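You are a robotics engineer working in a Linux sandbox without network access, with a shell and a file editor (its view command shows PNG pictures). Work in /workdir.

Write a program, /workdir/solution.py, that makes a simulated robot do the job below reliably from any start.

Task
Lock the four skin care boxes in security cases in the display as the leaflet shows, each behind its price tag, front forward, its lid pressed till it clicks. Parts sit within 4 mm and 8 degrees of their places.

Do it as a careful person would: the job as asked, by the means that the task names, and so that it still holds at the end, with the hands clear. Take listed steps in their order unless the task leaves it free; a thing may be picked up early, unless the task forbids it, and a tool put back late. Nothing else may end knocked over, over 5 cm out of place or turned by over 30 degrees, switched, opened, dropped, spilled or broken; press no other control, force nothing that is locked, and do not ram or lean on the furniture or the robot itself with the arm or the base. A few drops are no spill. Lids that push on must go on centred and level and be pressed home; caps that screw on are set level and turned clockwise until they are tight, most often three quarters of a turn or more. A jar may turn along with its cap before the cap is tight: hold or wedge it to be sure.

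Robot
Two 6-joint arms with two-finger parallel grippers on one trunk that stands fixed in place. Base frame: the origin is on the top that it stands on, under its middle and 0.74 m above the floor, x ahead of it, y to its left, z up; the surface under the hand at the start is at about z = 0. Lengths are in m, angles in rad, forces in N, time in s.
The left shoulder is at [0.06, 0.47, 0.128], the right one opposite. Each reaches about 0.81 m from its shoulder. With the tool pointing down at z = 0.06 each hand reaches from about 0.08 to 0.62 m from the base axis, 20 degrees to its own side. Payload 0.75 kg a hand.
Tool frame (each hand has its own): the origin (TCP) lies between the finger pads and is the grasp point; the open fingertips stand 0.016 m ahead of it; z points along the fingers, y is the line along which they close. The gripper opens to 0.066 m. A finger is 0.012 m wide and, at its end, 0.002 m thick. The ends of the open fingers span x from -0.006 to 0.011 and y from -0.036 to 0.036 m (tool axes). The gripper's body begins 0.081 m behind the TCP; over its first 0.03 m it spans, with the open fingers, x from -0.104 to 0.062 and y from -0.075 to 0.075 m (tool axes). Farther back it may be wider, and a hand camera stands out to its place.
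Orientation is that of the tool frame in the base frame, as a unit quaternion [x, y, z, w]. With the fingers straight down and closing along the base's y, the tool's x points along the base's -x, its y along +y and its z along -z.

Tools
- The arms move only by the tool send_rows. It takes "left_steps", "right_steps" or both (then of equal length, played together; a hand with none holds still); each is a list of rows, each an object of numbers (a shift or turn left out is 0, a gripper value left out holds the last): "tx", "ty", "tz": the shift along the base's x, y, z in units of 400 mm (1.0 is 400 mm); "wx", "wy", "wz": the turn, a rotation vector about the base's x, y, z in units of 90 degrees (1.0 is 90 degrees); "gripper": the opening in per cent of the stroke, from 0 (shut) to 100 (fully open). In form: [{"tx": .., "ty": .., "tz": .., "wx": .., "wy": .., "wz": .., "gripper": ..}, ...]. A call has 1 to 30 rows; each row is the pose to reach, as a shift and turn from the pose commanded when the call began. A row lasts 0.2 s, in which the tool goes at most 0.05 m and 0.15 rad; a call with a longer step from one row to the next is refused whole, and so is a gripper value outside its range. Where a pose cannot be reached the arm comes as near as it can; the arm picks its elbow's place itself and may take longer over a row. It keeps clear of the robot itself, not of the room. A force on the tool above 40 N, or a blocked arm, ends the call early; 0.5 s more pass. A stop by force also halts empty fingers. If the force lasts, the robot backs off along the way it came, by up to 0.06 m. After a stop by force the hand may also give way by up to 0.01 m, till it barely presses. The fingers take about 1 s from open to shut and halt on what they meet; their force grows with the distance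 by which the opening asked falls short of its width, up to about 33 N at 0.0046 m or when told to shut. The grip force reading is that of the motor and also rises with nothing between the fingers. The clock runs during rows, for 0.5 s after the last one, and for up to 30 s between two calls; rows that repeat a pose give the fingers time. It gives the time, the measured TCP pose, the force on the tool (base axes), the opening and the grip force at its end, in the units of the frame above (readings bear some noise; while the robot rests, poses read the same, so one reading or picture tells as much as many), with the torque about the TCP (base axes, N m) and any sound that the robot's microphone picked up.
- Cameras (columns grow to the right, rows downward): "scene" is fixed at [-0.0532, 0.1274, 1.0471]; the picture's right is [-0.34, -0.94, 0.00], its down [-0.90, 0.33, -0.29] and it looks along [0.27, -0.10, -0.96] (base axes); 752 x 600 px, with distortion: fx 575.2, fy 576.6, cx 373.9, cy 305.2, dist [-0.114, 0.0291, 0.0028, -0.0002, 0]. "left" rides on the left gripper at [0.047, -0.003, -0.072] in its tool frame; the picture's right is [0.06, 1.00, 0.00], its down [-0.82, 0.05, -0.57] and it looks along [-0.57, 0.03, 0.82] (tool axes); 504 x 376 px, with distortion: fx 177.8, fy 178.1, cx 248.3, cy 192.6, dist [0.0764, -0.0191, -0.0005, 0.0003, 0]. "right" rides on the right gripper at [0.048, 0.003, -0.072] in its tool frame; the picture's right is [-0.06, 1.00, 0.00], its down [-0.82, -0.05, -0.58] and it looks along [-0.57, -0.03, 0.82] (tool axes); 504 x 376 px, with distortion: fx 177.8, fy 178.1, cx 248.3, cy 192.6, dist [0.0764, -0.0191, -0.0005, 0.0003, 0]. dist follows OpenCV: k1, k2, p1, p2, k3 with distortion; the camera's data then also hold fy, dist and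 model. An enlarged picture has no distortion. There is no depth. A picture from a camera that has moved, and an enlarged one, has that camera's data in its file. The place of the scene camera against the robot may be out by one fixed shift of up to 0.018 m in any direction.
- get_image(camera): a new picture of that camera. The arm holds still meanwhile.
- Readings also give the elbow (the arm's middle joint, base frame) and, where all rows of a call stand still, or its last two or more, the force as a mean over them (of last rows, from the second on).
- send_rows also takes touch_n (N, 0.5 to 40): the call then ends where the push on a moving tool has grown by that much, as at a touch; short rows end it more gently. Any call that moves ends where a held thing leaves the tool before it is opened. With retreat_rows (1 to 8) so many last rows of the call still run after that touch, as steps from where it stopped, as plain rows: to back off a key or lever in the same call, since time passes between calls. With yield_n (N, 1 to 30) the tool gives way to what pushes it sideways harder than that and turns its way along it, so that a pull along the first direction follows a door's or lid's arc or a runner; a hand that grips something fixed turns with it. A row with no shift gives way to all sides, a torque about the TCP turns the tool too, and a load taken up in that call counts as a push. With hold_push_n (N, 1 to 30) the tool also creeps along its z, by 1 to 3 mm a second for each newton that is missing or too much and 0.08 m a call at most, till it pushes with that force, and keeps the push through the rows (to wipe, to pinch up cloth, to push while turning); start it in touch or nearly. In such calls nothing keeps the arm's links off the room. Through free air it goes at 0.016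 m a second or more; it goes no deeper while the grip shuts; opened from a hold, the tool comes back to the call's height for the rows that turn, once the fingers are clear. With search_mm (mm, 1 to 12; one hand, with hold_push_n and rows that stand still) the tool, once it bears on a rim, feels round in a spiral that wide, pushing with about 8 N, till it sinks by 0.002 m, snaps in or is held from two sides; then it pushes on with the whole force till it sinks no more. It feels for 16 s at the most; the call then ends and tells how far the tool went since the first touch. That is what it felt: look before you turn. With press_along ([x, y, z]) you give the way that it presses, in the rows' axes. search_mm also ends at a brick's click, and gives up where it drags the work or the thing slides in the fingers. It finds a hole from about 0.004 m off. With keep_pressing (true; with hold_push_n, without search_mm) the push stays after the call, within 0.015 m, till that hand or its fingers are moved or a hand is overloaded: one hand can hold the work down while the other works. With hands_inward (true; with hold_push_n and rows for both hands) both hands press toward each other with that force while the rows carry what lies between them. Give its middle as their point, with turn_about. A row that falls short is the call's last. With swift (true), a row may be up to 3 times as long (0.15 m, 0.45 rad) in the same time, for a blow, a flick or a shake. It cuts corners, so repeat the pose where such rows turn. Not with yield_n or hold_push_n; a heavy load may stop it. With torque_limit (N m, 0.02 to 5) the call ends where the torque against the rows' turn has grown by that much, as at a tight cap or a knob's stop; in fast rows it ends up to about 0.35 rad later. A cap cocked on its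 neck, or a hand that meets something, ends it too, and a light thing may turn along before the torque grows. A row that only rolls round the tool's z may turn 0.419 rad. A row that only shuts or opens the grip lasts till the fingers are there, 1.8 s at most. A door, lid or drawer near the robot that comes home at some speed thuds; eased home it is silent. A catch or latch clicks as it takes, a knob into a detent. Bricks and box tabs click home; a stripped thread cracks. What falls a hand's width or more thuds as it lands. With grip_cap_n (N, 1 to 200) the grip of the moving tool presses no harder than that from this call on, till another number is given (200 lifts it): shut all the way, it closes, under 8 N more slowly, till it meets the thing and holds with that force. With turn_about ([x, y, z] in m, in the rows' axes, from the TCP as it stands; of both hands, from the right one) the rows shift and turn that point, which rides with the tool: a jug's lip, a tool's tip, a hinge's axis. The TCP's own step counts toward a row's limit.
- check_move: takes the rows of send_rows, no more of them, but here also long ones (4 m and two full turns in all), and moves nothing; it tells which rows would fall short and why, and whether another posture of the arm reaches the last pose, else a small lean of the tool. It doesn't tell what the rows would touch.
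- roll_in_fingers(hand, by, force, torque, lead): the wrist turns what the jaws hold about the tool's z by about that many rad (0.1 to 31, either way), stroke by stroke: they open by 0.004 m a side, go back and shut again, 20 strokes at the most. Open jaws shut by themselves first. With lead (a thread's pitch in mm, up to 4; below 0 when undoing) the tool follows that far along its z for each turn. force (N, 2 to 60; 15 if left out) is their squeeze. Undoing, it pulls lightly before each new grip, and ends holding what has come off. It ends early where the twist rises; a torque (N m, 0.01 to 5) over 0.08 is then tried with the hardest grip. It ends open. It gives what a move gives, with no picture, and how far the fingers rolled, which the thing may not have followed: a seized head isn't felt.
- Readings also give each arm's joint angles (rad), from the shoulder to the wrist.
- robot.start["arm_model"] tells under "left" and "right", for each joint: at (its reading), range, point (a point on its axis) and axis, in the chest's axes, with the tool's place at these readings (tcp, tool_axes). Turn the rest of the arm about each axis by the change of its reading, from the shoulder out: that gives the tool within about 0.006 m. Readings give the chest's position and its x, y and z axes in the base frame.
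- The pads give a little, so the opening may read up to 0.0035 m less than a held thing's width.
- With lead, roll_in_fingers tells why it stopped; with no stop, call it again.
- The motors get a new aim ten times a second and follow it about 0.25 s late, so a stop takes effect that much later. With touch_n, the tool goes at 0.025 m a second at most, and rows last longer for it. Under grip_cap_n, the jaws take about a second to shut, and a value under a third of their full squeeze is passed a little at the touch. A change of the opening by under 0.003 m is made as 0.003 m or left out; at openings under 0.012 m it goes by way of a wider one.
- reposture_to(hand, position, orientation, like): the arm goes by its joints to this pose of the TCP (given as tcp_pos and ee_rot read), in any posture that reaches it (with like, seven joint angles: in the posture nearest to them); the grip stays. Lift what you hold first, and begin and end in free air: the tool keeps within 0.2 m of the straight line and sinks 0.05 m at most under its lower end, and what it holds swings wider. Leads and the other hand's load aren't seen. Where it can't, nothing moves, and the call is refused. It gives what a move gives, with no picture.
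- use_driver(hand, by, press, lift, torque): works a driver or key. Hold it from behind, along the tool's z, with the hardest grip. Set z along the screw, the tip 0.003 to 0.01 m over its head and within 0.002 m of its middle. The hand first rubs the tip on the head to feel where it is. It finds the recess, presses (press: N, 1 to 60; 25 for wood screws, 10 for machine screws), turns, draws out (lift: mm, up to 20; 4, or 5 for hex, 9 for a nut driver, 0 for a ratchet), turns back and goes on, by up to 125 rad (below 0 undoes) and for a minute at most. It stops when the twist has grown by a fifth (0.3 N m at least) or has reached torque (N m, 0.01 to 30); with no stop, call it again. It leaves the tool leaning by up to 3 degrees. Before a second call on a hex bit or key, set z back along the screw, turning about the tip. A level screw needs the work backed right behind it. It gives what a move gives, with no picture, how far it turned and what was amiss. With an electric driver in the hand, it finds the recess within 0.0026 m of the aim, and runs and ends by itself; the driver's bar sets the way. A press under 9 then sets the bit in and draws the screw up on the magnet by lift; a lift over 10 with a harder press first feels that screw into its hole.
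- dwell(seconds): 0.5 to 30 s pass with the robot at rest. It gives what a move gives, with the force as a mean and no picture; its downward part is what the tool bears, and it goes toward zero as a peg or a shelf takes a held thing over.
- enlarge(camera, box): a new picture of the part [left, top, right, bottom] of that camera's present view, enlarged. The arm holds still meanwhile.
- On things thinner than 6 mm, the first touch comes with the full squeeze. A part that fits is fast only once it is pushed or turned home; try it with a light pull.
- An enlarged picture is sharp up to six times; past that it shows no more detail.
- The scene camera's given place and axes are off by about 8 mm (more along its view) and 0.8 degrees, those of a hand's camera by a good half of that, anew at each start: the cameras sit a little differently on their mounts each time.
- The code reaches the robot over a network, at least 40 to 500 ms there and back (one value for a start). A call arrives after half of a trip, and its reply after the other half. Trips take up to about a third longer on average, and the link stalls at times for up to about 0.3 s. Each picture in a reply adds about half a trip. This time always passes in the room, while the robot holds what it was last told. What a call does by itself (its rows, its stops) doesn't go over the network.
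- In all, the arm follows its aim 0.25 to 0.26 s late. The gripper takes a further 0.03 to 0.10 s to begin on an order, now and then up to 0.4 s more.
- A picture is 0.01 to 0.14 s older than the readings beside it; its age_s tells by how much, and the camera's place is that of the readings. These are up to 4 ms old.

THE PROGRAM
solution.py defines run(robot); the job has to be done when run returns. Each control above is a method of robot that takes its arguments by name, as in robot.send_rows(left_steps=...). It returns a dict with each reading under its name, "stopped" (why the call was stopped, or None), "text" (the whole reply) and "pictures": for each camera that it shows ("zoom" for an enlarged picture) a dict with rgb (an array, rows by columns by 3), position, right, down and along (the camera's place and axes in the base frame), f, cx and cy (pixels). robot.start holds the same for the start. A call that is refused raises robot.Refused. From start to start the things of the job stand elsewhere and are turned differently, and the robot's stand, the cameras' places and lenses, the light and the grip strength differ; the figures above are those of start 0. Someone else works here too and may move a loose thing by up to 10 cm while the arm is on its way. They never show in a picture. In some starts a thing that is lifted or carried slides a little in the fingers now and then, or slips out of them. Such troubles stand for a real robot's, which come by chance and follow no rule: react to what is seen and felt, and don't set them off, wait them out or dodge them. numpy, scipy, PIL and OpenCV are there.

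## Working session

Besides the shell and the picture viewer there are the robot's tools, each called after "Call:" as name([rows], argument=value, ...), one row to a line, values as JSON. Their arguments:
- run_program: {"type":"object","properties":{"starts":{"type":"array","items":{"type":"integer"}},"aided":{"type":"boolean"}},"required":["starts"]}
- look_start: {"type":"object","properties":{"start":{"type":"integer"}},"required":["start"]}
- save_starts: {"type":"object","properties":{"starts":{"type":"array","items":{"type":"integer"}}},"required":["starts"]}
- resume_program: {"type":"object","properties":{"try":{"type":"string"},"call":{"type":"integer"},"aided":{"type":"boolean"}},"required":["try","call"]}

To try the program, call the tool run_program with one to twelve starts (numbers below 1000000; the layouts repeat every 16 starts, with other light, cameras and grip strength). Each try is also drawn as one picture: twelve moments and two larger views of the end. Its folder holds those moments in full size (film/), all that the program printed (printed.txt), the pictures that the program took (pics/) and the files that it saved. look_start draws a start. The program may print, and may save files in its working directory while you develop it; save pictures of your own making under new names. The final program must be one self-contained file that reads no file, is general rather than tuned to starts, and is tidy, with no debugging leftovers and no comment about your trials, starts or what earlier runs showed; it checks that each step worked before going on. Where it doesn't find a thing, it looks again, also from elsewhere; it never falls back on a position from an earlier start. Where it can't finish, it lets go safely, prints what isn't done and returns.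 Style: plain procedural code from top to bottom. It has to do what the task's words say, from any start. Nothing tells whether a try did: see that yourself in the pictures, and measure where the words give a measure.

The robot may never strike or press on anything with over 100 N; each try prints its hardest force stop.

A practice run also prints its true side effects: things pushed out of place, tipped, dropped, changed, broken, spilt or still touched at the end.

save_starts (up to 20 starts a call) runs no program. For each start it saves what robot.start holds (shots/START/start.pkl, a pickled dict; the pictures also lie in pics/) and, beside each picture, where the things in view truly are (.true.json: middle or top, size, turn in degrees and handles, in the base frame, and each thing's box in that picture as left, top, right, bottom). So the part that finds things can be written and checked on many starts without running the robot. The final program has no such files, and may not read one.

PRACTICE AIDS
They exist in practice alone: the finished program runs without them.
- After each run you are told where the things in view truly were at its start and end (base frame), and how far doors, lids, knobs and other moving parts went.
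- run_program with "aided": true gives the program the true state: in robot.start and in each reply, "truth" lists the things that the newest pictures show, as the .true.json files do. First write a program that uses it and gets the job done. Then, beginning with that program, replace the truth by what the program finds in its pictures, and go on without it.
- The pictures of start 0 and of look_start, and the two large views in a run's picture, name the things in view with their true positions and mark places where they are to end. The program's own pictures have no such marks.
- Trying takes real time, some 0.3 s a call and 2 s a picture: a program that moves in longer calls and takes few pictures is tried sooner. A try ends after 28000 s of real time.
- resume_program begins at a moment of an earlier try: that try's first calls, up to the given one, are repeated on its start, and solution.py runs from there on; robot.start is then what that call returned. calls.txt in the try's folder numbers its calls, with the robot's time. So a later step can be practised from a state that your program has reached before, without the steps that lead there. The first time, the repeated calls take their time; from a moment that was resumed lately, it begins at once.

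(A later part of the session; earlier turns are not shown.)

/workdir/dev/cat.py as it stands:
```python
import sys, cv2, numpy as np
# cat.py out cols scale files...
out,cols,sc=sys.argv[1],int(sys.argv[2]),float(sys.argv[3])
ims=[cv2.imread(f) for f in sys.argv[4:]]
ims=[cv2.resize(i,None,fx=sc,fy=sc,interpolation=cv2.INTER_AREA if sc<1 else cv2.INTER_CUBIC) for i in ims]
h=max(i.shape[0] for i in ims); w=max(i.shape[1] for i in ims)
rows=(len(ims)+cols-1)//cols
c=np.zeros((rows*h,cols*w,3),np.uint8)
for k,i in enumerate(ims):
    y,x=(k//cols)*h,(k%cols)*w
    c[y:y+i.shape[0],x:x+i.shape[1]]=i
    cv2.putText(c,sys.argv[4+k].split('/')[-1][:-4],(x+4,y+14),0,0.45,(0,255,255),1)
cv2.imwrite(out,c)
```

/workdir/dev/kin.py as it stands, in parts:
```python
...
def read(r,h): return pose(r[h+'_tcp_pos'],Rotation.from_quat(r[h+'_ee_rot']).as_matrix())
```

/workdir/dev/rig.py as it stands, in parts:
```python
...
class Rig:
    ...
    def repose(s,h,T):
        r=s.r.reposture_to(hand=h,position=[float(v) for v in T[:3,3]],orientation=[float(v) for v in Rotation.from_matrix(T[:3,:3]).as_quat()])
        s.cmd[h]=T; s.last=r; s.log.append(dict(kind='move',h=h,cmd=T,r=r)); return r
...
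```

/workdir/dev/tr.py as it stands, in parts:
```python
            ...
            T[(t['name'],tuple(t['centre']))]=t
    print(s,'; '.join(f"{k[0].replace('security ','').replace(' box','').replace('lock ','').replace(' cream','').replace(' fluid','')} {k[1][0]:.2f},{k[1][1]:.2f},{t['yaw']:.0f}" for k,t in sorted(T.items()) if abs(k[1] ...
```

View /workdir/view/a.png

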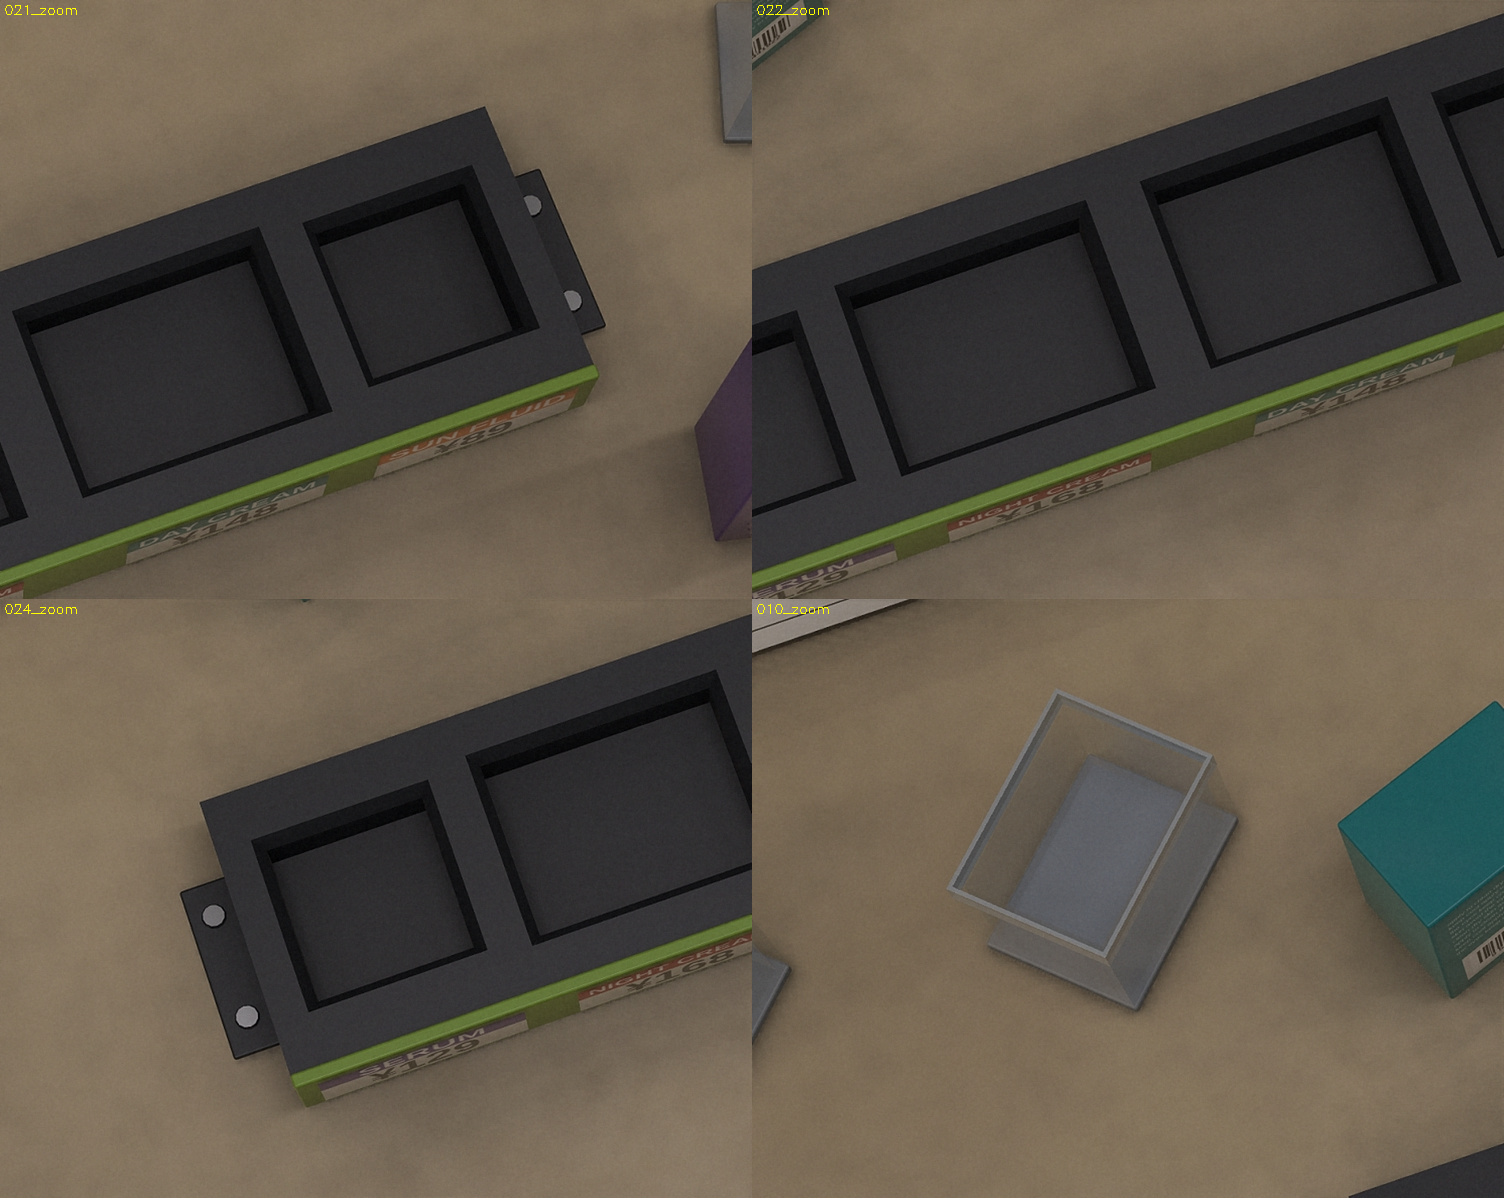

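View /workdir/view/b.png

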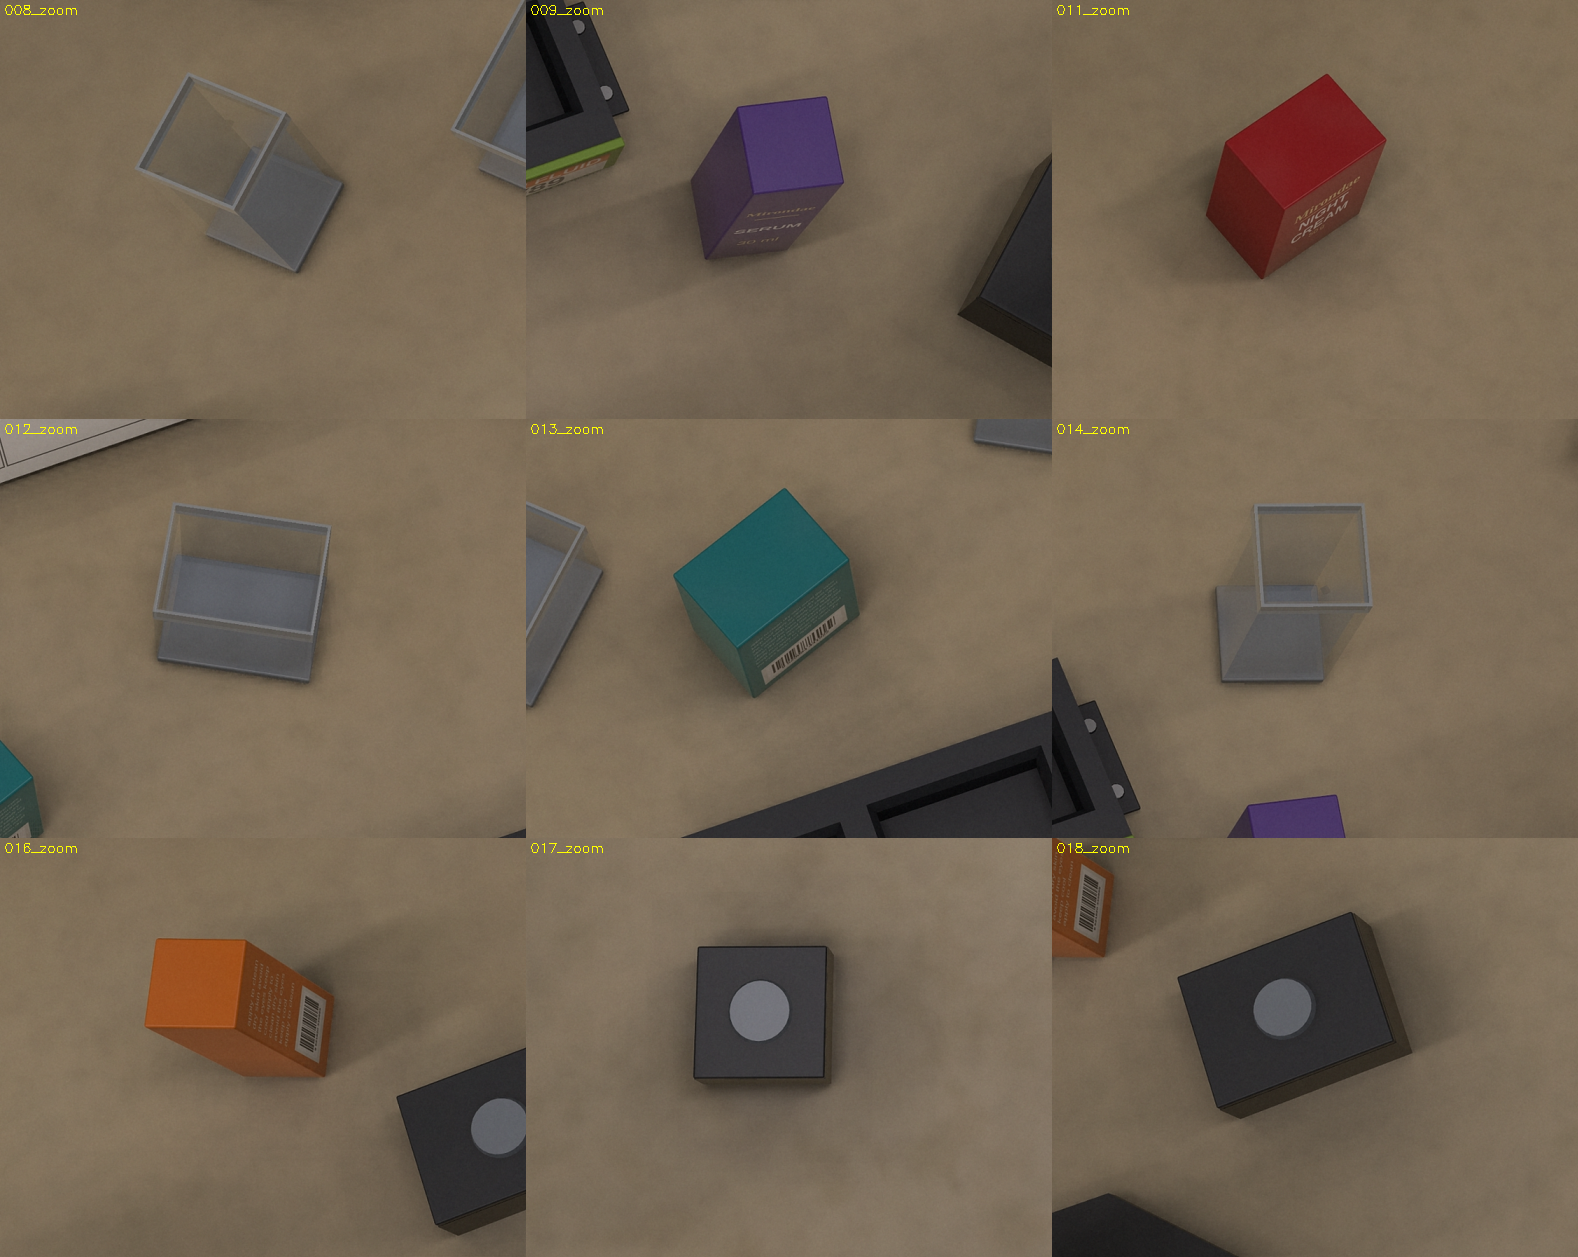

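```bash
cd /workdir; python3 - <<'E'
import cv2, numpy as np
a=cv2.imread('runs/005_start0/pics/010_zoom.png')[70:430,170:510]
b=cv2.imread('runs/003_start1/z_b1.png')[0:240,600:752]
c=cv2.imread('runs/003_start1/z_b3.png')[0:200,410:660]
d=cv2.imread('runs/003_start1/z_b2.png')[235:500,110:290]
for n,i,s in(('a',a,2.4),('b',b,3.5),('c',c,3.2),('d',d,3.2)):
    cv2.imwrite(f'view/t{n}.png',np.clip(cv2.resize(i,None,fx=s,fy=s,interpolation=cv2.INTER_CUBIC)*1.4,0,255).astype(np.uint8))
E
python3 dev/cat.py view/a.png 2 1 view/ta.png view/tb.png view/tc.png view/td.png; python3 dev/cat.py view/b.png 3 1 runs/005_start0/pics/{029,074,106,111,115}_left.png runs/005_start0/pics/130_right.png
```

```text
(no output)
```

View /workdir/view/a.png

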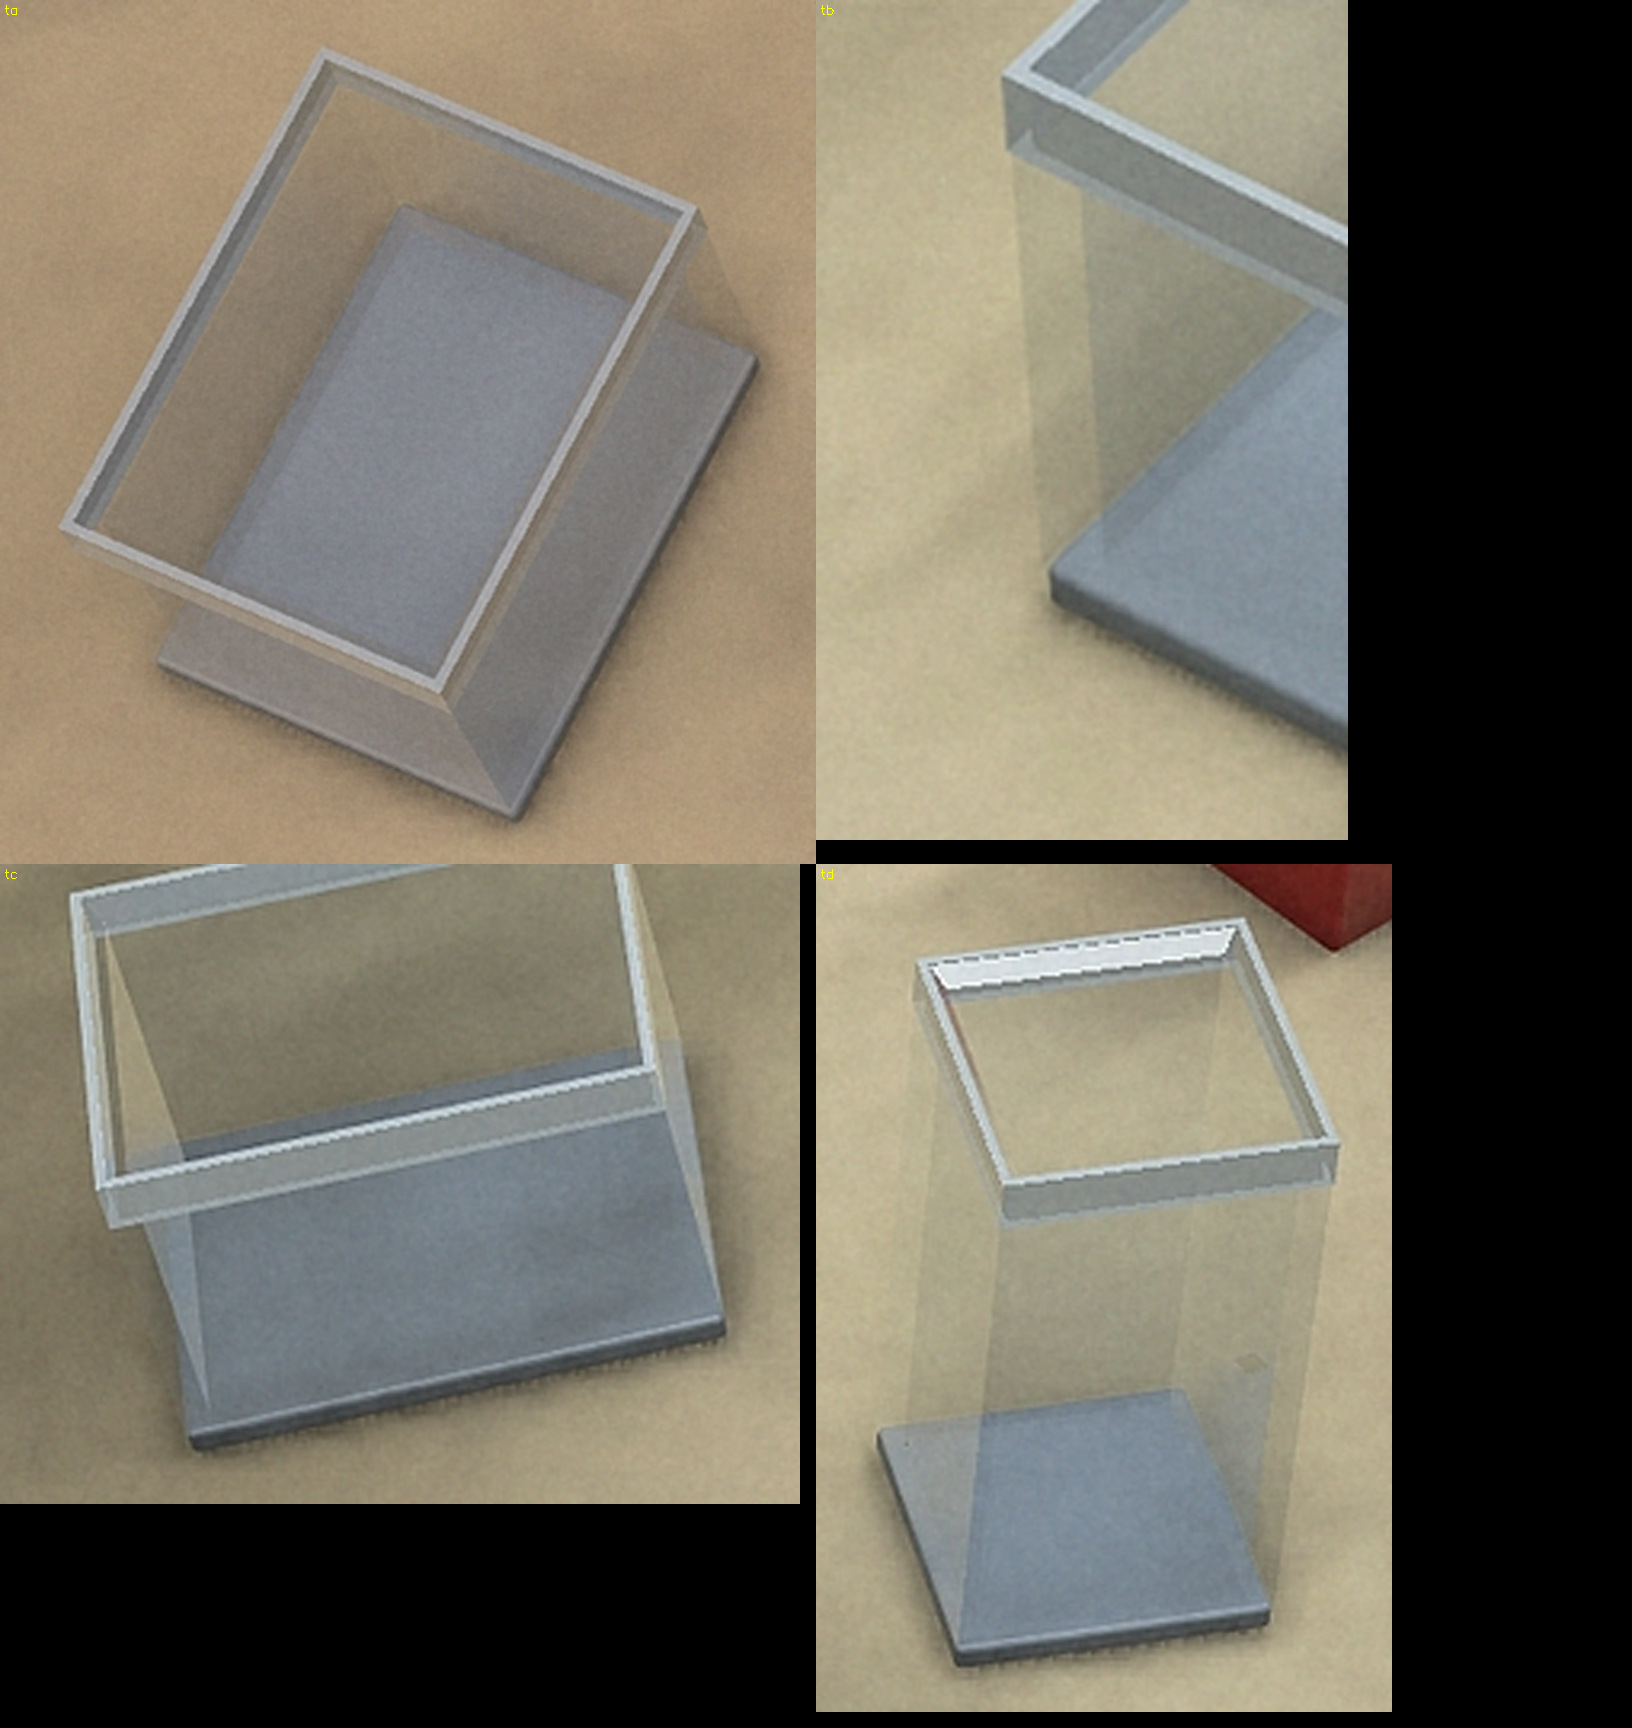

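View /workdir/view/b.png

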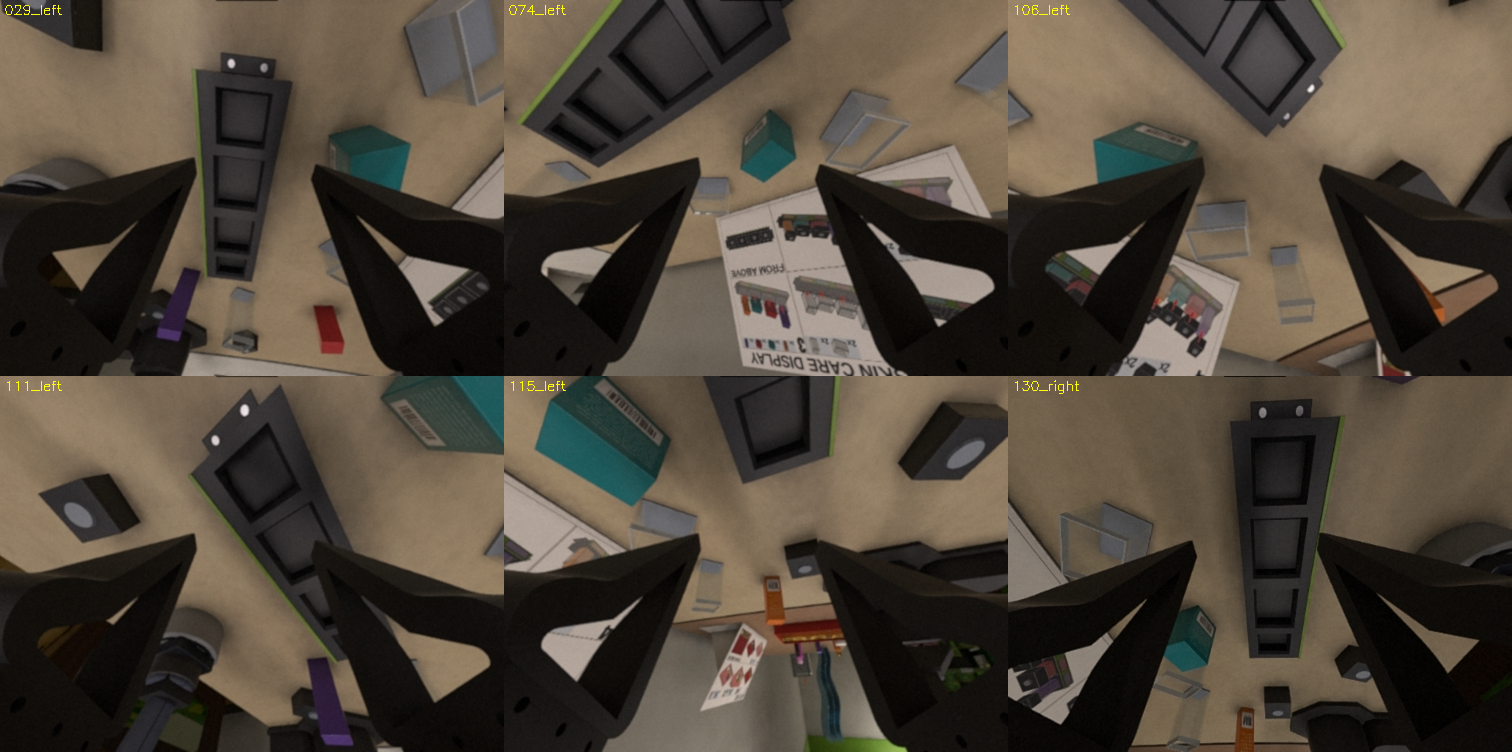

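```bash
cd /workdir; mkdir -p src; cat > src/00_head.py <<'E'
"""Lock four skin care boxes in security cases in a display.

Order of work, as on the leaflet: cases into the pockets, boxes into the cases, lids pressed on.
Places come from fitting edge models of the parts to the pictures.  The scene camera finds
the parts; the hand camera then measures the hand, the held part and its place before every grip
and every insertion.
"""
import itertools

import cv2
import numpy as np
from scipy.spatial.transform import Rotation

MM = 0.001
DEG = np.pi / 180
HANDS = ("left", "right")
UP = np.array([0.0, 0.0, 1.0])


class Trouble(Exception):
    """A step did not work."""


# ---------------------------------------------------------------- poses

def rot_x(a):
    c, s = np.cos(a), np.sin(a)
    return np.array([[1.0, 0, 0], [0, c, -s], [0, s, c]])


def rot_y(a):
    c, s = np.cos(a), np.sin(a)
    return np.array([[c, 0, s], [0, 1.0, 0], [-s, 0, c]])


def rot_z(a):
    c, s = np.cos(a), np.sin(a)
    return np.array([[c, -s, 0], [s, c, 0], [0, 0, 1.0]])


def pose(p=(0, 0, 0), R=np.eye(3)):
    T = np.eye(4)
    T[:3, :3] = R
    T[:3, 3] = p
    return T


def inverse(T):
    return pose(-T[:3, :3].T @ T[:3, 3], T[:3, :3].T)


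def place(T, points):
    return np.asarray(points) @ T[:3, :3].T + T[:3, 3]


def shifted(T, by):
    return pose(T[:3, 3] + by, T[:3, :3])


def nudged(T, d):
    """T shifted by d[:3] and turned about its own origin by the rotation vector d[3:]."""
    return pose(T[:3, 3] + d[:3], cv2.Rodrigues(np.array(d[3:], float))[0] @ T[:3, :3])


def offset(A, B):
    """The nudge that takes B to A."""
    return np.r_[A[:3, 3] - B[:3, 3], Rotation.from_matrix(A[:3, :3] @ B[:3, :3].T).as_rotvec()]


def spread(shift_mm, turn_deg):
    """Covariance of a nudge from its standard deviations."""
    return np.diag(np.r_[np.ones(3) * shift_mm * MM, np.ones(3) * turn_deg * DEG] ** 2)


def norm(v):
    return np.linalg.norm(v, axis=-1)


def unit(v):
    return v / (norm(v)[..., None] + 1e-12)

E
cat > src/10_models.py <<'E'

# ---------------------------------------------------------------- shapes of the things
# A thing's frame lies in the middle of its bounding box, z up, its front towards -y.

SIZE = {name: np.array(size) * MM for name, size in {
    "tall case": (42, 42, 86), "wide case": (64, 48, 50),
    "tall lid": (48, 48, 34), "wide lid": (70, 54, 34),
    "serum": (34, 34, 98), "night cream": (56, 40, 62),
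    "day cream": (56, 40, 62), "sun fluid": (34, 34, 98),
    "display": (280, 76, 22)}.items()}
BOXES = ("serum", "night cream", "day cream", "sun fluid")
DIM = dict(L=280, W=76, H=22, railt=3, railh=26, p1=37, p2=106, mouth=4, disc=11, cap=3, floor=3, rim=0.65, tabl=14, tabw=24, tabh=2, sx=7, sy=15, sr=3.2, sh=3.5, py=0)

# Weights on red, green and blue under which a material stands out from what lies round it.
LIGHT = np.array([0.33, 0.34, 0.33])
CLEAR = np.array([-0.9, 0.0, 1.5])
RIM = np.array([-0.35, 0.2, 1.0])
GREEN = np.array([-0.3, 1.0, -0.7])
TINT = {"serum": np.array([-0.1, -0.9, 0.8]), "night cream": np.array([0.5, -0.9, -0.1]),
        "day cream": np.array([-1.0, 0.3, 0.4]), "sun fluid": np.array([0.8, -0.3, -0.8])}


def edge(a, b, inward, normal, other, outline, crease=(0, 0, 0), width=0.0):
    """An edge of the face with this normal; other is the normal of the face beyond it.

    outline and crease weigh the colours where that other face is turned away and where it is seen.
    With a width, it is a thin line and not a step.
    """
    return np.r_[a, b, inward, normal, other, outline, crease, width]


def block_edges(middle, size, colour):
    edges = []
    for i, j in itertools.permutations(range(3), 2):
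        ei, ej, ek = np.eye(3)[[i, j, 3 - i - j]]
        for si, sj in itertools.product((-1, 1), repeat=2):
            m = middle + (si * ei + sj * ej) * size / 2
            edges.append(edge(m - ek * size / 2, m + ek * size / 2, -sj * ej, si * ei, sj * ej, colour, LIGHT))
    return edges


def outline_edges(corners, colour, normal=UP, width=0.0):
    middle = np.mean(corners, axis=0)
    return [edge(a, b, unit(middle - (a + b) / 2), normal, -normal, colour, width=width)
            for a, b in zip(corners, np.roll(corners, 1, axis=0))]


def rectangle(x, y, z, half_x, half_y):
    return np.array([[x + i * half_x, y + j * half_y, z] for i, j in ((-1, -1), (1, -1), (1, 1), (-1, 1))])


def circle(x, y, z, radius, n):
    a = np.arange(n) * 2 * np.pi / n
    radius = radius / np.cos(np.pi / n)
    return np.c_[x + radius * np.cos(a), y + radius * np.sin(a), np.full(n, z)]


def build_shape(kind):
    """Edge samples and opaque blocks (middle, size) of one kind of thing."""
    size = SIZE[kind]
    top = size[2] / 2
    D = {k: v * MM for k, v in DIM.items()}
    if kind in BOXES:
        blocks = [(np.zeros(3), size)]
        edges = block_edges(*blocks[0], TINT[kind])
    elif kind.endswith("lid"):
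        blocks = [(-UP * D['cap'] / 2, size - UP * D['cap'])]
        edges = block_edges(*blocks[0], -LIGHT) + outline_edges(circle(0, 0, top, D['disc'], 20), LIGHT)
    elif kind.endswith("case"):
        blocks = [(UP * (D['floor'] / 2 - top), np.r_[size[:2], D['floor']])]
        edges = block_edges(*blocks[0], CLEAR)
        edges += outline_edges(rectangle(0, 0, top, *(size[:2] / 2 - D['rim'])), RIM, width=1.3 * MM)
    else:
        body = np.array([D['L'], D['W'], D['H']])
        blocks = [(UP * (D['H'] / 2 - top), body), (np.array([0, -D['W'] / 2 - D['railt'] / 2, D['railh'] / 2 - top]), np.array([D['L'], D['railt'], D['railh']]))]
        edges = block_edges(*blocks[0], -LIGHT) + block_edges(*blocks[1], GREEN)
        for x, case in ((-D['p2'], "tall case"), (-D['p1'], "wide case"), (D['p1'], "wide case"), (D['p2'], "tall case")):
            edges += outline_edges(rectangle(x, D['py'], D['H'] - top, *(SIZE[case][:2] / 2 + D['mouth'])), -LIGHT)
        for side in (-1, 1):
            edges += block_edges(np.array([side * (D['L'] + D['tabl']) / 2, 0, D['tabh'] / 2 - top]), np.array([D['tabl'], 2 * D['tabw'], D['tabh']]), -LIGHT)
    edges = np.array(edges)
    length = norm(edges[:, 3:6] - edges[:, :3])
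    count = np.maximum(1, (length - 2 * MM) // (4 * MM)).astype(int) if 'COUNT' not in globals() or kind not in COUNT else COUNT[kind]
    number = np.repeat(np.arange(len(edges)), count)
    e = edges[number]
    share = np.concatenate([(np.arange(n) + 1.0) / (n + 1) for n in count])[:, None]
    return dict(point=e[:, :3] + share * (e[:, 3:6] - e[:, :3]), along=unit(e[:, 3:6] - e[:, :3]),
                inward=e[:, 6:9], normal=e[:, 9:12], other=e[:, 12:15], outline=e[:, 15:18],
                crease=e[:, 18:21], width=e[:, 21], number=number, blocks=blocks, count=count)


SHAPE = {kind: build_shape(kind) for kind in SIZE}

E
cat > src/20_vision.py <<'E'

# ---------------------------------------------------------------- fitting shapes to pictures

def prepare(raw):
    """A picture without distortion, with its camera's given pose."""
    rgb = raw["rgb"].astype(np.float32)
    h, w = rgb.shape[:2]
    free = np.ones((h, w), np.uint8)
    if "dist" in raw:
        given = np.array([[raw["f"], 0, raw["cx"]], [0, raw["fy"], raw["cy"]], [0, 0, 1]])
        plain = np.array([[raw["f"], 0, raw["cx"]], [0, raw["f"], raw["cy"]], [0, 0, 1]])
        u, v = cv2.initUndistortRectifyMap(given, np.array(raw["dist"], float), None, plain, (w, h), cv2.CV_32FC1)
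        rgb = cv2.remap(rgb, u, v, cv2.INTER_CUBIC, borderMode=cv2.BORDER_REPLICATE)
        free = ((u >= 0) & (u <= w - 1) & (v >= 0) & (v <= h - 1)).astype(np.uint8)
    free = cv2.erode(free, np.ones((5, 5), np.uint8), borderValue=0)
    axes = Rotation.from_matrix(np.c_[raw["right"], raw["down"], raw["along"]]).as_matrix()
    return dict(rgb=cv2.GaussianBlur(rgb, (0, 0), 0.6), free=free, f=raw["f"],
                centre=np.array([raw["cx"], raw["cy"]]), given=pose(raw["position"], axes))


def project(picture, camera, points):
    """Pixels and depths of points."""
    local = (np.asarray(points) - camera[:3, 3]) @ camera[:3, :3]
    depth = np.maximum(local[..., 2], 1e-3)
    return picture["centre"] + picture["f"] * local[..., :2] / depth[..., None], depth


def pixels_at(image, uv):
    flat = uv.reshape(len(uv), -1, 2).astype(np.float32)
    values = cv2.remap(image, flat, None, cv2.INTER_LINEAR, borderMode=cv2.BORDER_REPLICATE)
    return values.reshape(uv.shape[:-1] + image.shape[2:])


def in_view(picture, uv):
    h, w = picture["free"].shape
    at = np.clip(np.rint(uv), 0, [w - 1, h - 1]).astype(int)
    return picture["free"][at[..., 1], at[..., 0]] > 0


def solid_blocks(things):
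    return [(thing["pose"] @ pose(middle), size) for thing in things for middle, size in SHAPE[thing["kind"]]["blocks"]]


def hidden(eye, points, blocks, margin=-0.3 * MM):
    """Which points have one of the blocks between them and the eye."""
    result = np.zeros(len(points), bool)
    for T, size in blocks:
        start = (eye - T[:3, 3]) @ T[:3, :3]
        way = (points - eye) @ T[:3, :3] + 1e-12
        a, b = (-size / 2 - margin - start) / way, (size / 2 + margin - start) / way
        enter, leave = np.minimum(a, b).max(axis=1), np.maximum(a, b).min(axis=1)
        result |= (enter < leave) & (leave > 0) & (enter < 1)
    return result


def visible_edges(picture, camera, thing, others=()):
    """The edge samples of a thing that the picture should show."""
    shape, T, eye = SHAPE[thing["kind"]], thing["pose"], camera[:3, 3]
    sight = unit(place(inverse(T), eye) - shape["point"])
    facing, beyond = (shape["normal"] * sight).sum(1), (shape["other"] * sight).sum(1)
    higher = (shape["normal"] - shape["other"]) @ T[2, :3] > 0.7
    keep = np.flatnonzero((facing > 0) & ((beyond <= 0) | (higher & (beyond > 0.1))))
    points = place(T, shape["point"][keep])
    uv, depth = project(picture, camera, points)
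    good = in_view(picture, uv) & (depth > 0.02)
    if good.any():
        good[good] = ~(hidden(eye, points[good], solid_blocks([thing]))
                       | hidden(eye, points[good], solid_blocks(o for o in others if o is not thing), 0.5 * MM))
    keep, points, uv, depth = keep[good], points[good], uv[good], depth[good]
    run = project(picture, camera, points + MM * shape["along"][keep] @ T[:3, :3].T)[0] - uv
    across = unit(run)[:, ::-1] * [-1, 1]
    inward = project(picture, camera, points + MM * shape["inward"][keep] @ T[:3, :3].T)[0] - uv
    reach = (across * inward).sum(1)
    return dict(index=keep, uv=uv, depth=depth, run=run, across=across * np.where(reach < 0, -1, 1)[:, None],
                colour=np.where(beyond[keep, None] <= 0, shape["outline"][keep], shape["crease"][keep]),
                width=shape["width"][keep] / MM * np.abs(reach), line=shape["width"][keep] > 0,
                number=shape["number"][keep], weight=np.clip(norm(run) * 4 / 5, 0, 1))


def edge_response(picture, edges, reach):
    """How well each sample's edge shows at whole pixels from -reach to reach across it."""
    gap = np.where(edges["line"], np.clip(np.rint(edges["width"] / 2 + 1.3), 2, 6), 1).astype(int)
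    pad = int(gap.max())
    steps = np.arange(-reach - pad, reach + pad + 1)
    run = unit(edges["run"]) * np.clip(norm(edges["run"]) * 0.8, 0.8, 3)[:, None]
    uv = (edges["uv"][:, None, None] + steps[:, None, None] * edges["across"][:, None, None]
          + np.arange(-2, 3)[:, None] * run[:, None, None])
    profile = np.einsum("nstc,nc->ns", pixels_at(picture["rgb"], uv), edges["colour"]) / 5
    at = np.arange(pad, pad + 2 * reach + 1)
    inner = np.take_along_axis(profile, at + gap[:, None], axis=1)
    outer = np.take_along_axis(profile, at - gap[:, None], axis=1)
    ridge = 1.5 * (profile[:, at] - 0.65 * np.maximum(inner, outer) - 0.35 * np.minimum(inner, outer))
    response = np.where(edges["line"][:, None], ridge, inner - outer)
    return response * in_view(picture, uv[:, at, 2])


def edge_points(picture, edges, reach):
    """For each sample, the best edge within reach: its distance in pixels and how far to trust it."""
    response = edge_response(picture, edges, reach + 1)
    before, middle, after = response[:, :-2], response[:, 1:-1], response[:, 2:]
    steps = np.arange(-reach, reach + 1)
    merit = np.sqrt(np.maximum(middle, 0)) * np.exp(-0.7 * (steps / reach) ** 2)
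    merit *= (middle >= before) & (middle > after) & (before != 0) & (after != 0)
    best = merit.argmax(axis=1)
    rows = np.arange(len(best))
    a, b, c = before[rows, best], middle[rows, best], after[rows, best]
    distance = steps[best] + np.clip(0.5 * (a - c) / np.minimum(a - 2 * b + c, -1e-6), -0.5, 0.5)
    return distance, np.clip((b - 2.0) / 6.0, 0, 1) * (merit[rows, best] > 0)


def pixel_gradient(picture, camera, points, across):
    """Change of each point's pixel across its edge per metre that the point moves."""
    local = (points - camera[:3, 3]) @ camera[:3, :3]
    slope = np.c_[across, -(across * local[:, :2]).sum(1) / local[:, 2]] * (picture["f"] / local[:, 2:])
    return slope @ camera[:3, :3].T


def fit(pictures, camera, things, reaches=(8, 5, 3, 2, 2), others=()):
    """Refine a camera and things on pictures of that camera.

    Each is a dict with a pose and its covariance; an optional "prior" is the pose that the covariance
    belongs to.  A thing marked "held" rides with the camera.  Refined copies come back, the things
    with "support", the share of their expected edges that was found, and "seen", the amount of them.
    """
    bodies = [dict(body) for body in [camera] + list(things)]
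    priors = [body.pop("prior", body["pose"]) for body in bodies]
    trusts = [np.linalg.inv(body["cov"]) for body in bodies]
    first = bodies[0]["pose"]
    size = 6 * len(bodies)
    for reach in reaches:
        found = []
        for k, thing in enumerate(bodies[1:], 1):
            for picture in pictures:
                edges = visible_edges(picture, bodies[0]["pose"], thing, bodies[1:] + list(others))
                if len(edges["uv"]) >= 4:
                    distance, trust = edge_points(picture, edges, reach)
                    share = np.bincount(edges["number"], edges["weight"])[edges["number"]]
                    noise = 0.3 ** 2 + (0.15 * MM * picture["f"] / edges["depth"]) ** 2
                    found.append(dict(edges, k=k, picture=picture, trust=trust, noise=noise,
                                      goal=edges["uv"] + distance[:, None] * edges["across"],
                                      worth=edges["weight"] / np.maximum(1, share / 3) / noise))
        for narrow in (1.0, 0.7, 0.5):
            H, g = np.zeros((size, size)), np.zeros(size)
            eye = bodies[0]["pose"]
            carried = eye @ inverse(first)
            for k, body in enumerate(bodies):
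                block = slice(6 * k, 6 * k + 6)
                H[block, block] += trusts[k]
                g[block] += trusts[k] @ offset(carried @ priors[k] if body.get("held") else priors[k], body["pose"])
            for m in found:
                thing = bodies[m["k"]]
                points = place(thing["pose"], SHAPE[thing["kind"]]["point"][m["index"]])
                m["miss"] = ((m["goal"] - project(m["picture"], eye, points)[0]) * m["across"]).sum(1)
                slope = pixel_gradient(m["picture"], eye, points, m["across"])
                J = np.c_[-slope, -np.cross(points - eye[:3, 3], slope), slope, np.cross(points - thing["pose"][:3, 3], slope)]
                if thing.get("held"):
                    J[:, :6] = 0
                scale = np.maximum(0.5 * reach * narrow, 1.5 * np.sqrt(m["noise"]))
                w = m["worth"] * m["trust"] / (1 + (m["miss"] / scale) ** 2) ** 2
                at = np.r_[0:6, 6 * m["k"]:6 * m["k"] + 6]
                H[np.ix_(at, at)] += (J.T * w) @ J
                g[at] += (J.T * w) @ m["miss"]
            step = np.linalg.solve(H, g).reshape(-1, 6)
            for body, d in zip(bodies, step):
                body["pose"] = nudged(body["pose"], d)
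            for thing in bodies[1:]:
                if thing.get("held"):
                    thing["pose"] = bodies[0]["pose"] @ inverse(eye) @ thing["pose"]
    cov = np.linalg.inv(H)
    for k, body in enumerate(bodies):
        own = [m for m in found if m["k"] == k]
        body["cov"] = cov[6 * k:6 * k + 6, 6 * k:6 * k + 6]
        body["seen"] = sum(m["weight"].sum() for m in own)
        body["support"] = sum((m["weight"] * m["trust"] * (m["miss"] ** 2 < 9 * m["noise"])).sum() for m in own) / max(body["seen"], 1e-6)
    bodies[0]["found"] = found
    return bodies[0], bodies[1:]

E
cat > dev/lib.py <<'E'
import glob, pickle, json, sys, time
_src=''.join(open(f).read() for f in sorted(glob.glob('/workdir/src/*.py')))
open('/tmp/_built.py','w').write(_src)
exec(compile(_src,'/tmp/_built.py','exec'))
np.set_printoptions(precision=3,suppress=True,linewidth=170)
def kind_of(n):
    n=n.replace('security ','').replace('lock ','').replace(' box','')
    return n if n in SIZE else None
def true_things(truth,sd=(0.3,0.3,0.05),rd=(0.02,0.02,0.3)):
    out=[]
    for t in truth:
        k=kind_of(t['name'])
        if k: out.append(dict(kind=k,pose=pose(t['centre'],rot_z(t['yaw']*DEG)),cov=spread(np.array(sd),np.array(rd))))
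    return out
def draw(picture,camera,things,scale=1,gain=1.3,others=()):
    im=np.clip(picture['rgb']*gain,0,255).astype(np.uint8)[:,:,::-1].copy()
    im[picture['free']==0]=im[picture['free']==0]//2+np.array([60,0,0],np.uint8)
    im=cv2.resize(im,None,fx=scale,fy=scale,interpolation=cv2.INTER_CUBIC)
    for t in things:
        e=visible_edges(picture,camera,t,list(things)+list(others))
        if len(e['uv'])==0: continue
        d,tr=edge_points(picture,e,2)
        for u,dd,w in zip(e['uv'],d,tr):
            c=(0,255,0) if w>0.3 and abs(dd)<1.2 else (0,0,255)
            cv2.circle(im,tuple(np.rint(((u+0.5)*scale-0.5)*16).astype(int)),16,c,-1,cv2.LINE_AA,4)
    return im
def back(picture,camera,uv,z):
    d=camera[:3,:3]@np.r_[(np.array(uv)-picture['centre'])/picture['f'],1]
    return camera[:3,3]+d*(z-camera[2,3])/d[2]
def fmt(d): return '['+' '.join('%5.1f'%v for v in d[:3]/MM)+' |'+' '.join('%5.2f'%v for v in d[3:]/DEG)+']'
def grid(ims,cols,path):
    h=max(i.shape[0] for i in ims); w=max(i.shape[1] for i in ims)
    c=np.zeros(((len(ims)+cols-1)//cols*h,cols*w,3),np.uint8)
    for k,i in enumerate(ims): c[k//cols*h:k//cols*h+i.shape[0],k%cols*w:k%cols*w+i.shape[1]]=i
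    cv2.imwrite(path,c)
E
cat > dev/g1.py <<'E'
from lib import *
import os
out={}
for run in ('005_start0','005_start10','003_start1'):
    if run.startswith('005'):
        L=pickle.load(open(f'/workdir/runs/{run}/log.pkl','rb'))
        raws=[e['p'] for e in L['log'] if e['kind']=='pic' and e['cam']=='scene']; truth=L['start']['truth']
    else:
        raws=[]
        for f in ['000_scene']+['%03d_zoom'%i for i in range(1,11)]:
            r=json.load(open(f'/workdir/runs/{run}/pics/{f}.json')); r['rgb']=cv2.imread(f'/workdir/runs/{run}/pics/{f}.png')[:,:,::-1]; raws.append(r)
        truth=json.load(open('/workdir/shots/1/pics/000_scene.true.json'))['things']
    pics=[prepare(r) for r in raws]
    th=true_things(truth)
    if run=='005_start10': th=[t for t in th if t['kind']!='day cream']
    cam=dict(pose=pics[0]['given'],cov=spread(10,1))
    t=time.time()
    cam,th2=fit(pics[:1],cam,th,(16,12,8,5,3,2))
    print(fmt(offset(cam['pose'],pics[0]['given'])),time.time()-t)
    cam['cov']=spread(10,1)
    cam,th2=fit(pics[1:],cam,th,(8,5,3,2,2))
    print(fmt(offset(cam['pose'],pics[0]['given'])),np.sqrt(np.diag(cam['cov']))/MM,time.time()-t)
    for a,b in zip(th2,th): print('  ',a['kind'],fmt(offset(a['pose'],b['pose'])),'%.2f %.0f'%(a['support'],a['seen']))
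    out[run]=(pics,cam['pose'],th2)
    if run=='005_start0':
        for z in (0.018,0.022):
            print(z,[ (back(pics[i],cam['pose'],uv,z)[:2]*1000).round(1) for i,uv in [(13,(485,107)),(13,(594,366)),(15,(200,201)),(15,(291,476)),(13,(473,165)),(13,(540,327)),(13,(303,223)),(13,(259,227)),(13,(12,311)),(15,(428,180)),(15,(251,240)),(15,(310,411))]])
pickle.dump(out,open('/tmp/g1.pkl','wb'))
E
cd dev; python3 g1.py
```

```text
[ -4.6  -8.4  -1.0 | 0.13  0.69  0.15] 0.09763479232788086
[ -6.4  -4.9  -2.9 |-0.03  0.53  0.11] [0.685 0.65  0.342 0.547 0.652 0.321] 0.3167581558227539
   tall case [  0.1  -0.4  -0.0 |-0.00  0.00 -0.27] 0.73 112
   serum [ -0.4   0.2  -0.0 |-0.00 -0.00  0.16] 0.61 163
   wide case [  0.2   0.2   0.0 | 0.00  0.00  0.15] 0.75 232
   night cream [  0.3   0.1   0.0 | 0.00 -0.00 -0.09] 0.69 94
   wide case [  0.5  -0.1   0.0 |-0.00  0.00  0.15] 0.70 140
   day cream [ -0.3  -0.1  -0.0 | 0.00  0.00 -0.01] 0.70 178
   tall case [  0.3   0.0   0.0 | 0.00 -0.00 -0.22] 0.75 123
   sun fluid [  0.3  -0.0   0.0 | 0.00 -0.00 -0.23] 0.83 124
   tall lid [ -0.5   0.3  -0.0 |-0.00  0.00 -0.05] 0.85 70
   wide lid [ -0.4  -0.5  -0.0 |-0.00  0.00 -0.10] 0.99 186
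   wide lid [  0.3   0.5  -0.0 | 0.00 -0.00  0.54] 0.94 175
   tall lid [ -0.2  -0.2   0.0 | 0.00 -0.00  0.14] 0.97 100
0.018 [array([ 256.9, -143.9]), array([ 176.4, -143.9]), array([257.5, 162. ]), array([176.7, 162.1]), array([ 242. , -134.4]), array([ 191.8, -134.1]), array([242.1, -83.5]), array([245.1, -71.6]), array([245.2,   1.3]), array([242.2, 101.7]), array([242.3, 152.3]), array([191.8, 151.8])]
0.022 [array([ 255.7, -142.9]), array([ 175.5, -142.9]), array([256.3, 161.8]), array([175.7, 161.9]), array([ 240.9, -133.4]), array([ 190.8, -133.1]), array([240.9, -82.7]), array([243.9, -70.9]), array([244. ,   1.7]), array([241. , 101.7]), array([241.2, 152.1]), array([190.8, 151.7])]
[ 48.3   2.3  24.6 |-0.21  3.76  1.48] 0.08637094497680664
[ 25.7  10.2  16.4 |-0.11  2.89  0.38] [1.008 0.924 0.555 0.771 1.012 0.493] 0.34044408798217773
   tall case [  0.3   0.5   0.0 | 0.01 -0.00  0.51] 0.68 283
   serum [  0.0   0.0  -0.0 | 0.00 -0.00 -0.00] 0.01 86
   wide case [ -0.1   0.1   0.0 | 0.00  0.00  0.16] 0.46 327
   night cream [ -0.1   0.1  -0.0 | 0.00 -0.00  0.06] 0.09 123
   wide case [ -0.0  -0.0  -0.0 | 0.00  0.00 -0.00] 0.00 197
   tall case [ -0.0  -0.1   0.0 |-0.00  0.00  0.17] 0.22 196
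   sun fluid [ -0.6   1.0   0.0 | 0.00  0.01 -0.00] 0.69 181
   tall lid [  1.5  -0.2   0.0 |-0.00  0.00  0.50] 0.65 302
   wide lid [ -0.5  -1.1  -0.0 |-0.01  0.00  0.05] 0.81 359
   wide lid [ -0.0  -0.1   0.0 |-0.00 -0.00  0.14] 0.18 144
   tall lid [ -0.5  -0.2  -0.0 |-0.00 -0.00 -0.04] 0.04 281
[ -7.9 -13.9   7.6 | 0.19  0.29 -0.31] 0.09707784652709961
[ -8.3 -13.6   6.5 | 0.17  0.20 -0.31] [0.683 0.63  0.569 0.499 0.702 0.484] 0.2771625518798828
   tall case [ -0.1   0.1   0.0 | 0.00  0.00  0.07] 0.65 98
   serum [  0.5   0.0   0.0 | 0.00  0.00  0.06] 0.62 96
   wide case [  0.1  -0.2   0.0 |-0.00 -0.00 -0.23] 0.89 106
   night cream [ -0.2  -0.1  -0.0 |-0.00  0.00  0.11] 0.80 102
   wide case [  0.3   0.1   0.0 |-0.00 -0.00 -0.14] 0.78 272
   day cream [ -0.3  -0.1  -0.0 |-0.00  0.00 -0.35] 0.71 218
   tall case [  0.1  -0.9   0.0 |-0.00 -0.01 -0.05] 0.67 194
   sun fluid [ -0.1   0.1  -0.0 | 0.00 -0.00 -0.02] 0.60 96
   tall lid [  0.2   0.0   0.0 | 0.00  0.00 -0.16] 0.97 132
   wide lid [ -0.2   0.3  -0.0 | 0.00  0.00  0.25] 0.94 109
   wide lid [  0.1   0.2  -0.0 |-0.00  0.00  0.04] 0.20 104
   tall lid [ -0.4   0.4  -0.0 | 0.00 -0.00  0.42] 0.88 100
```

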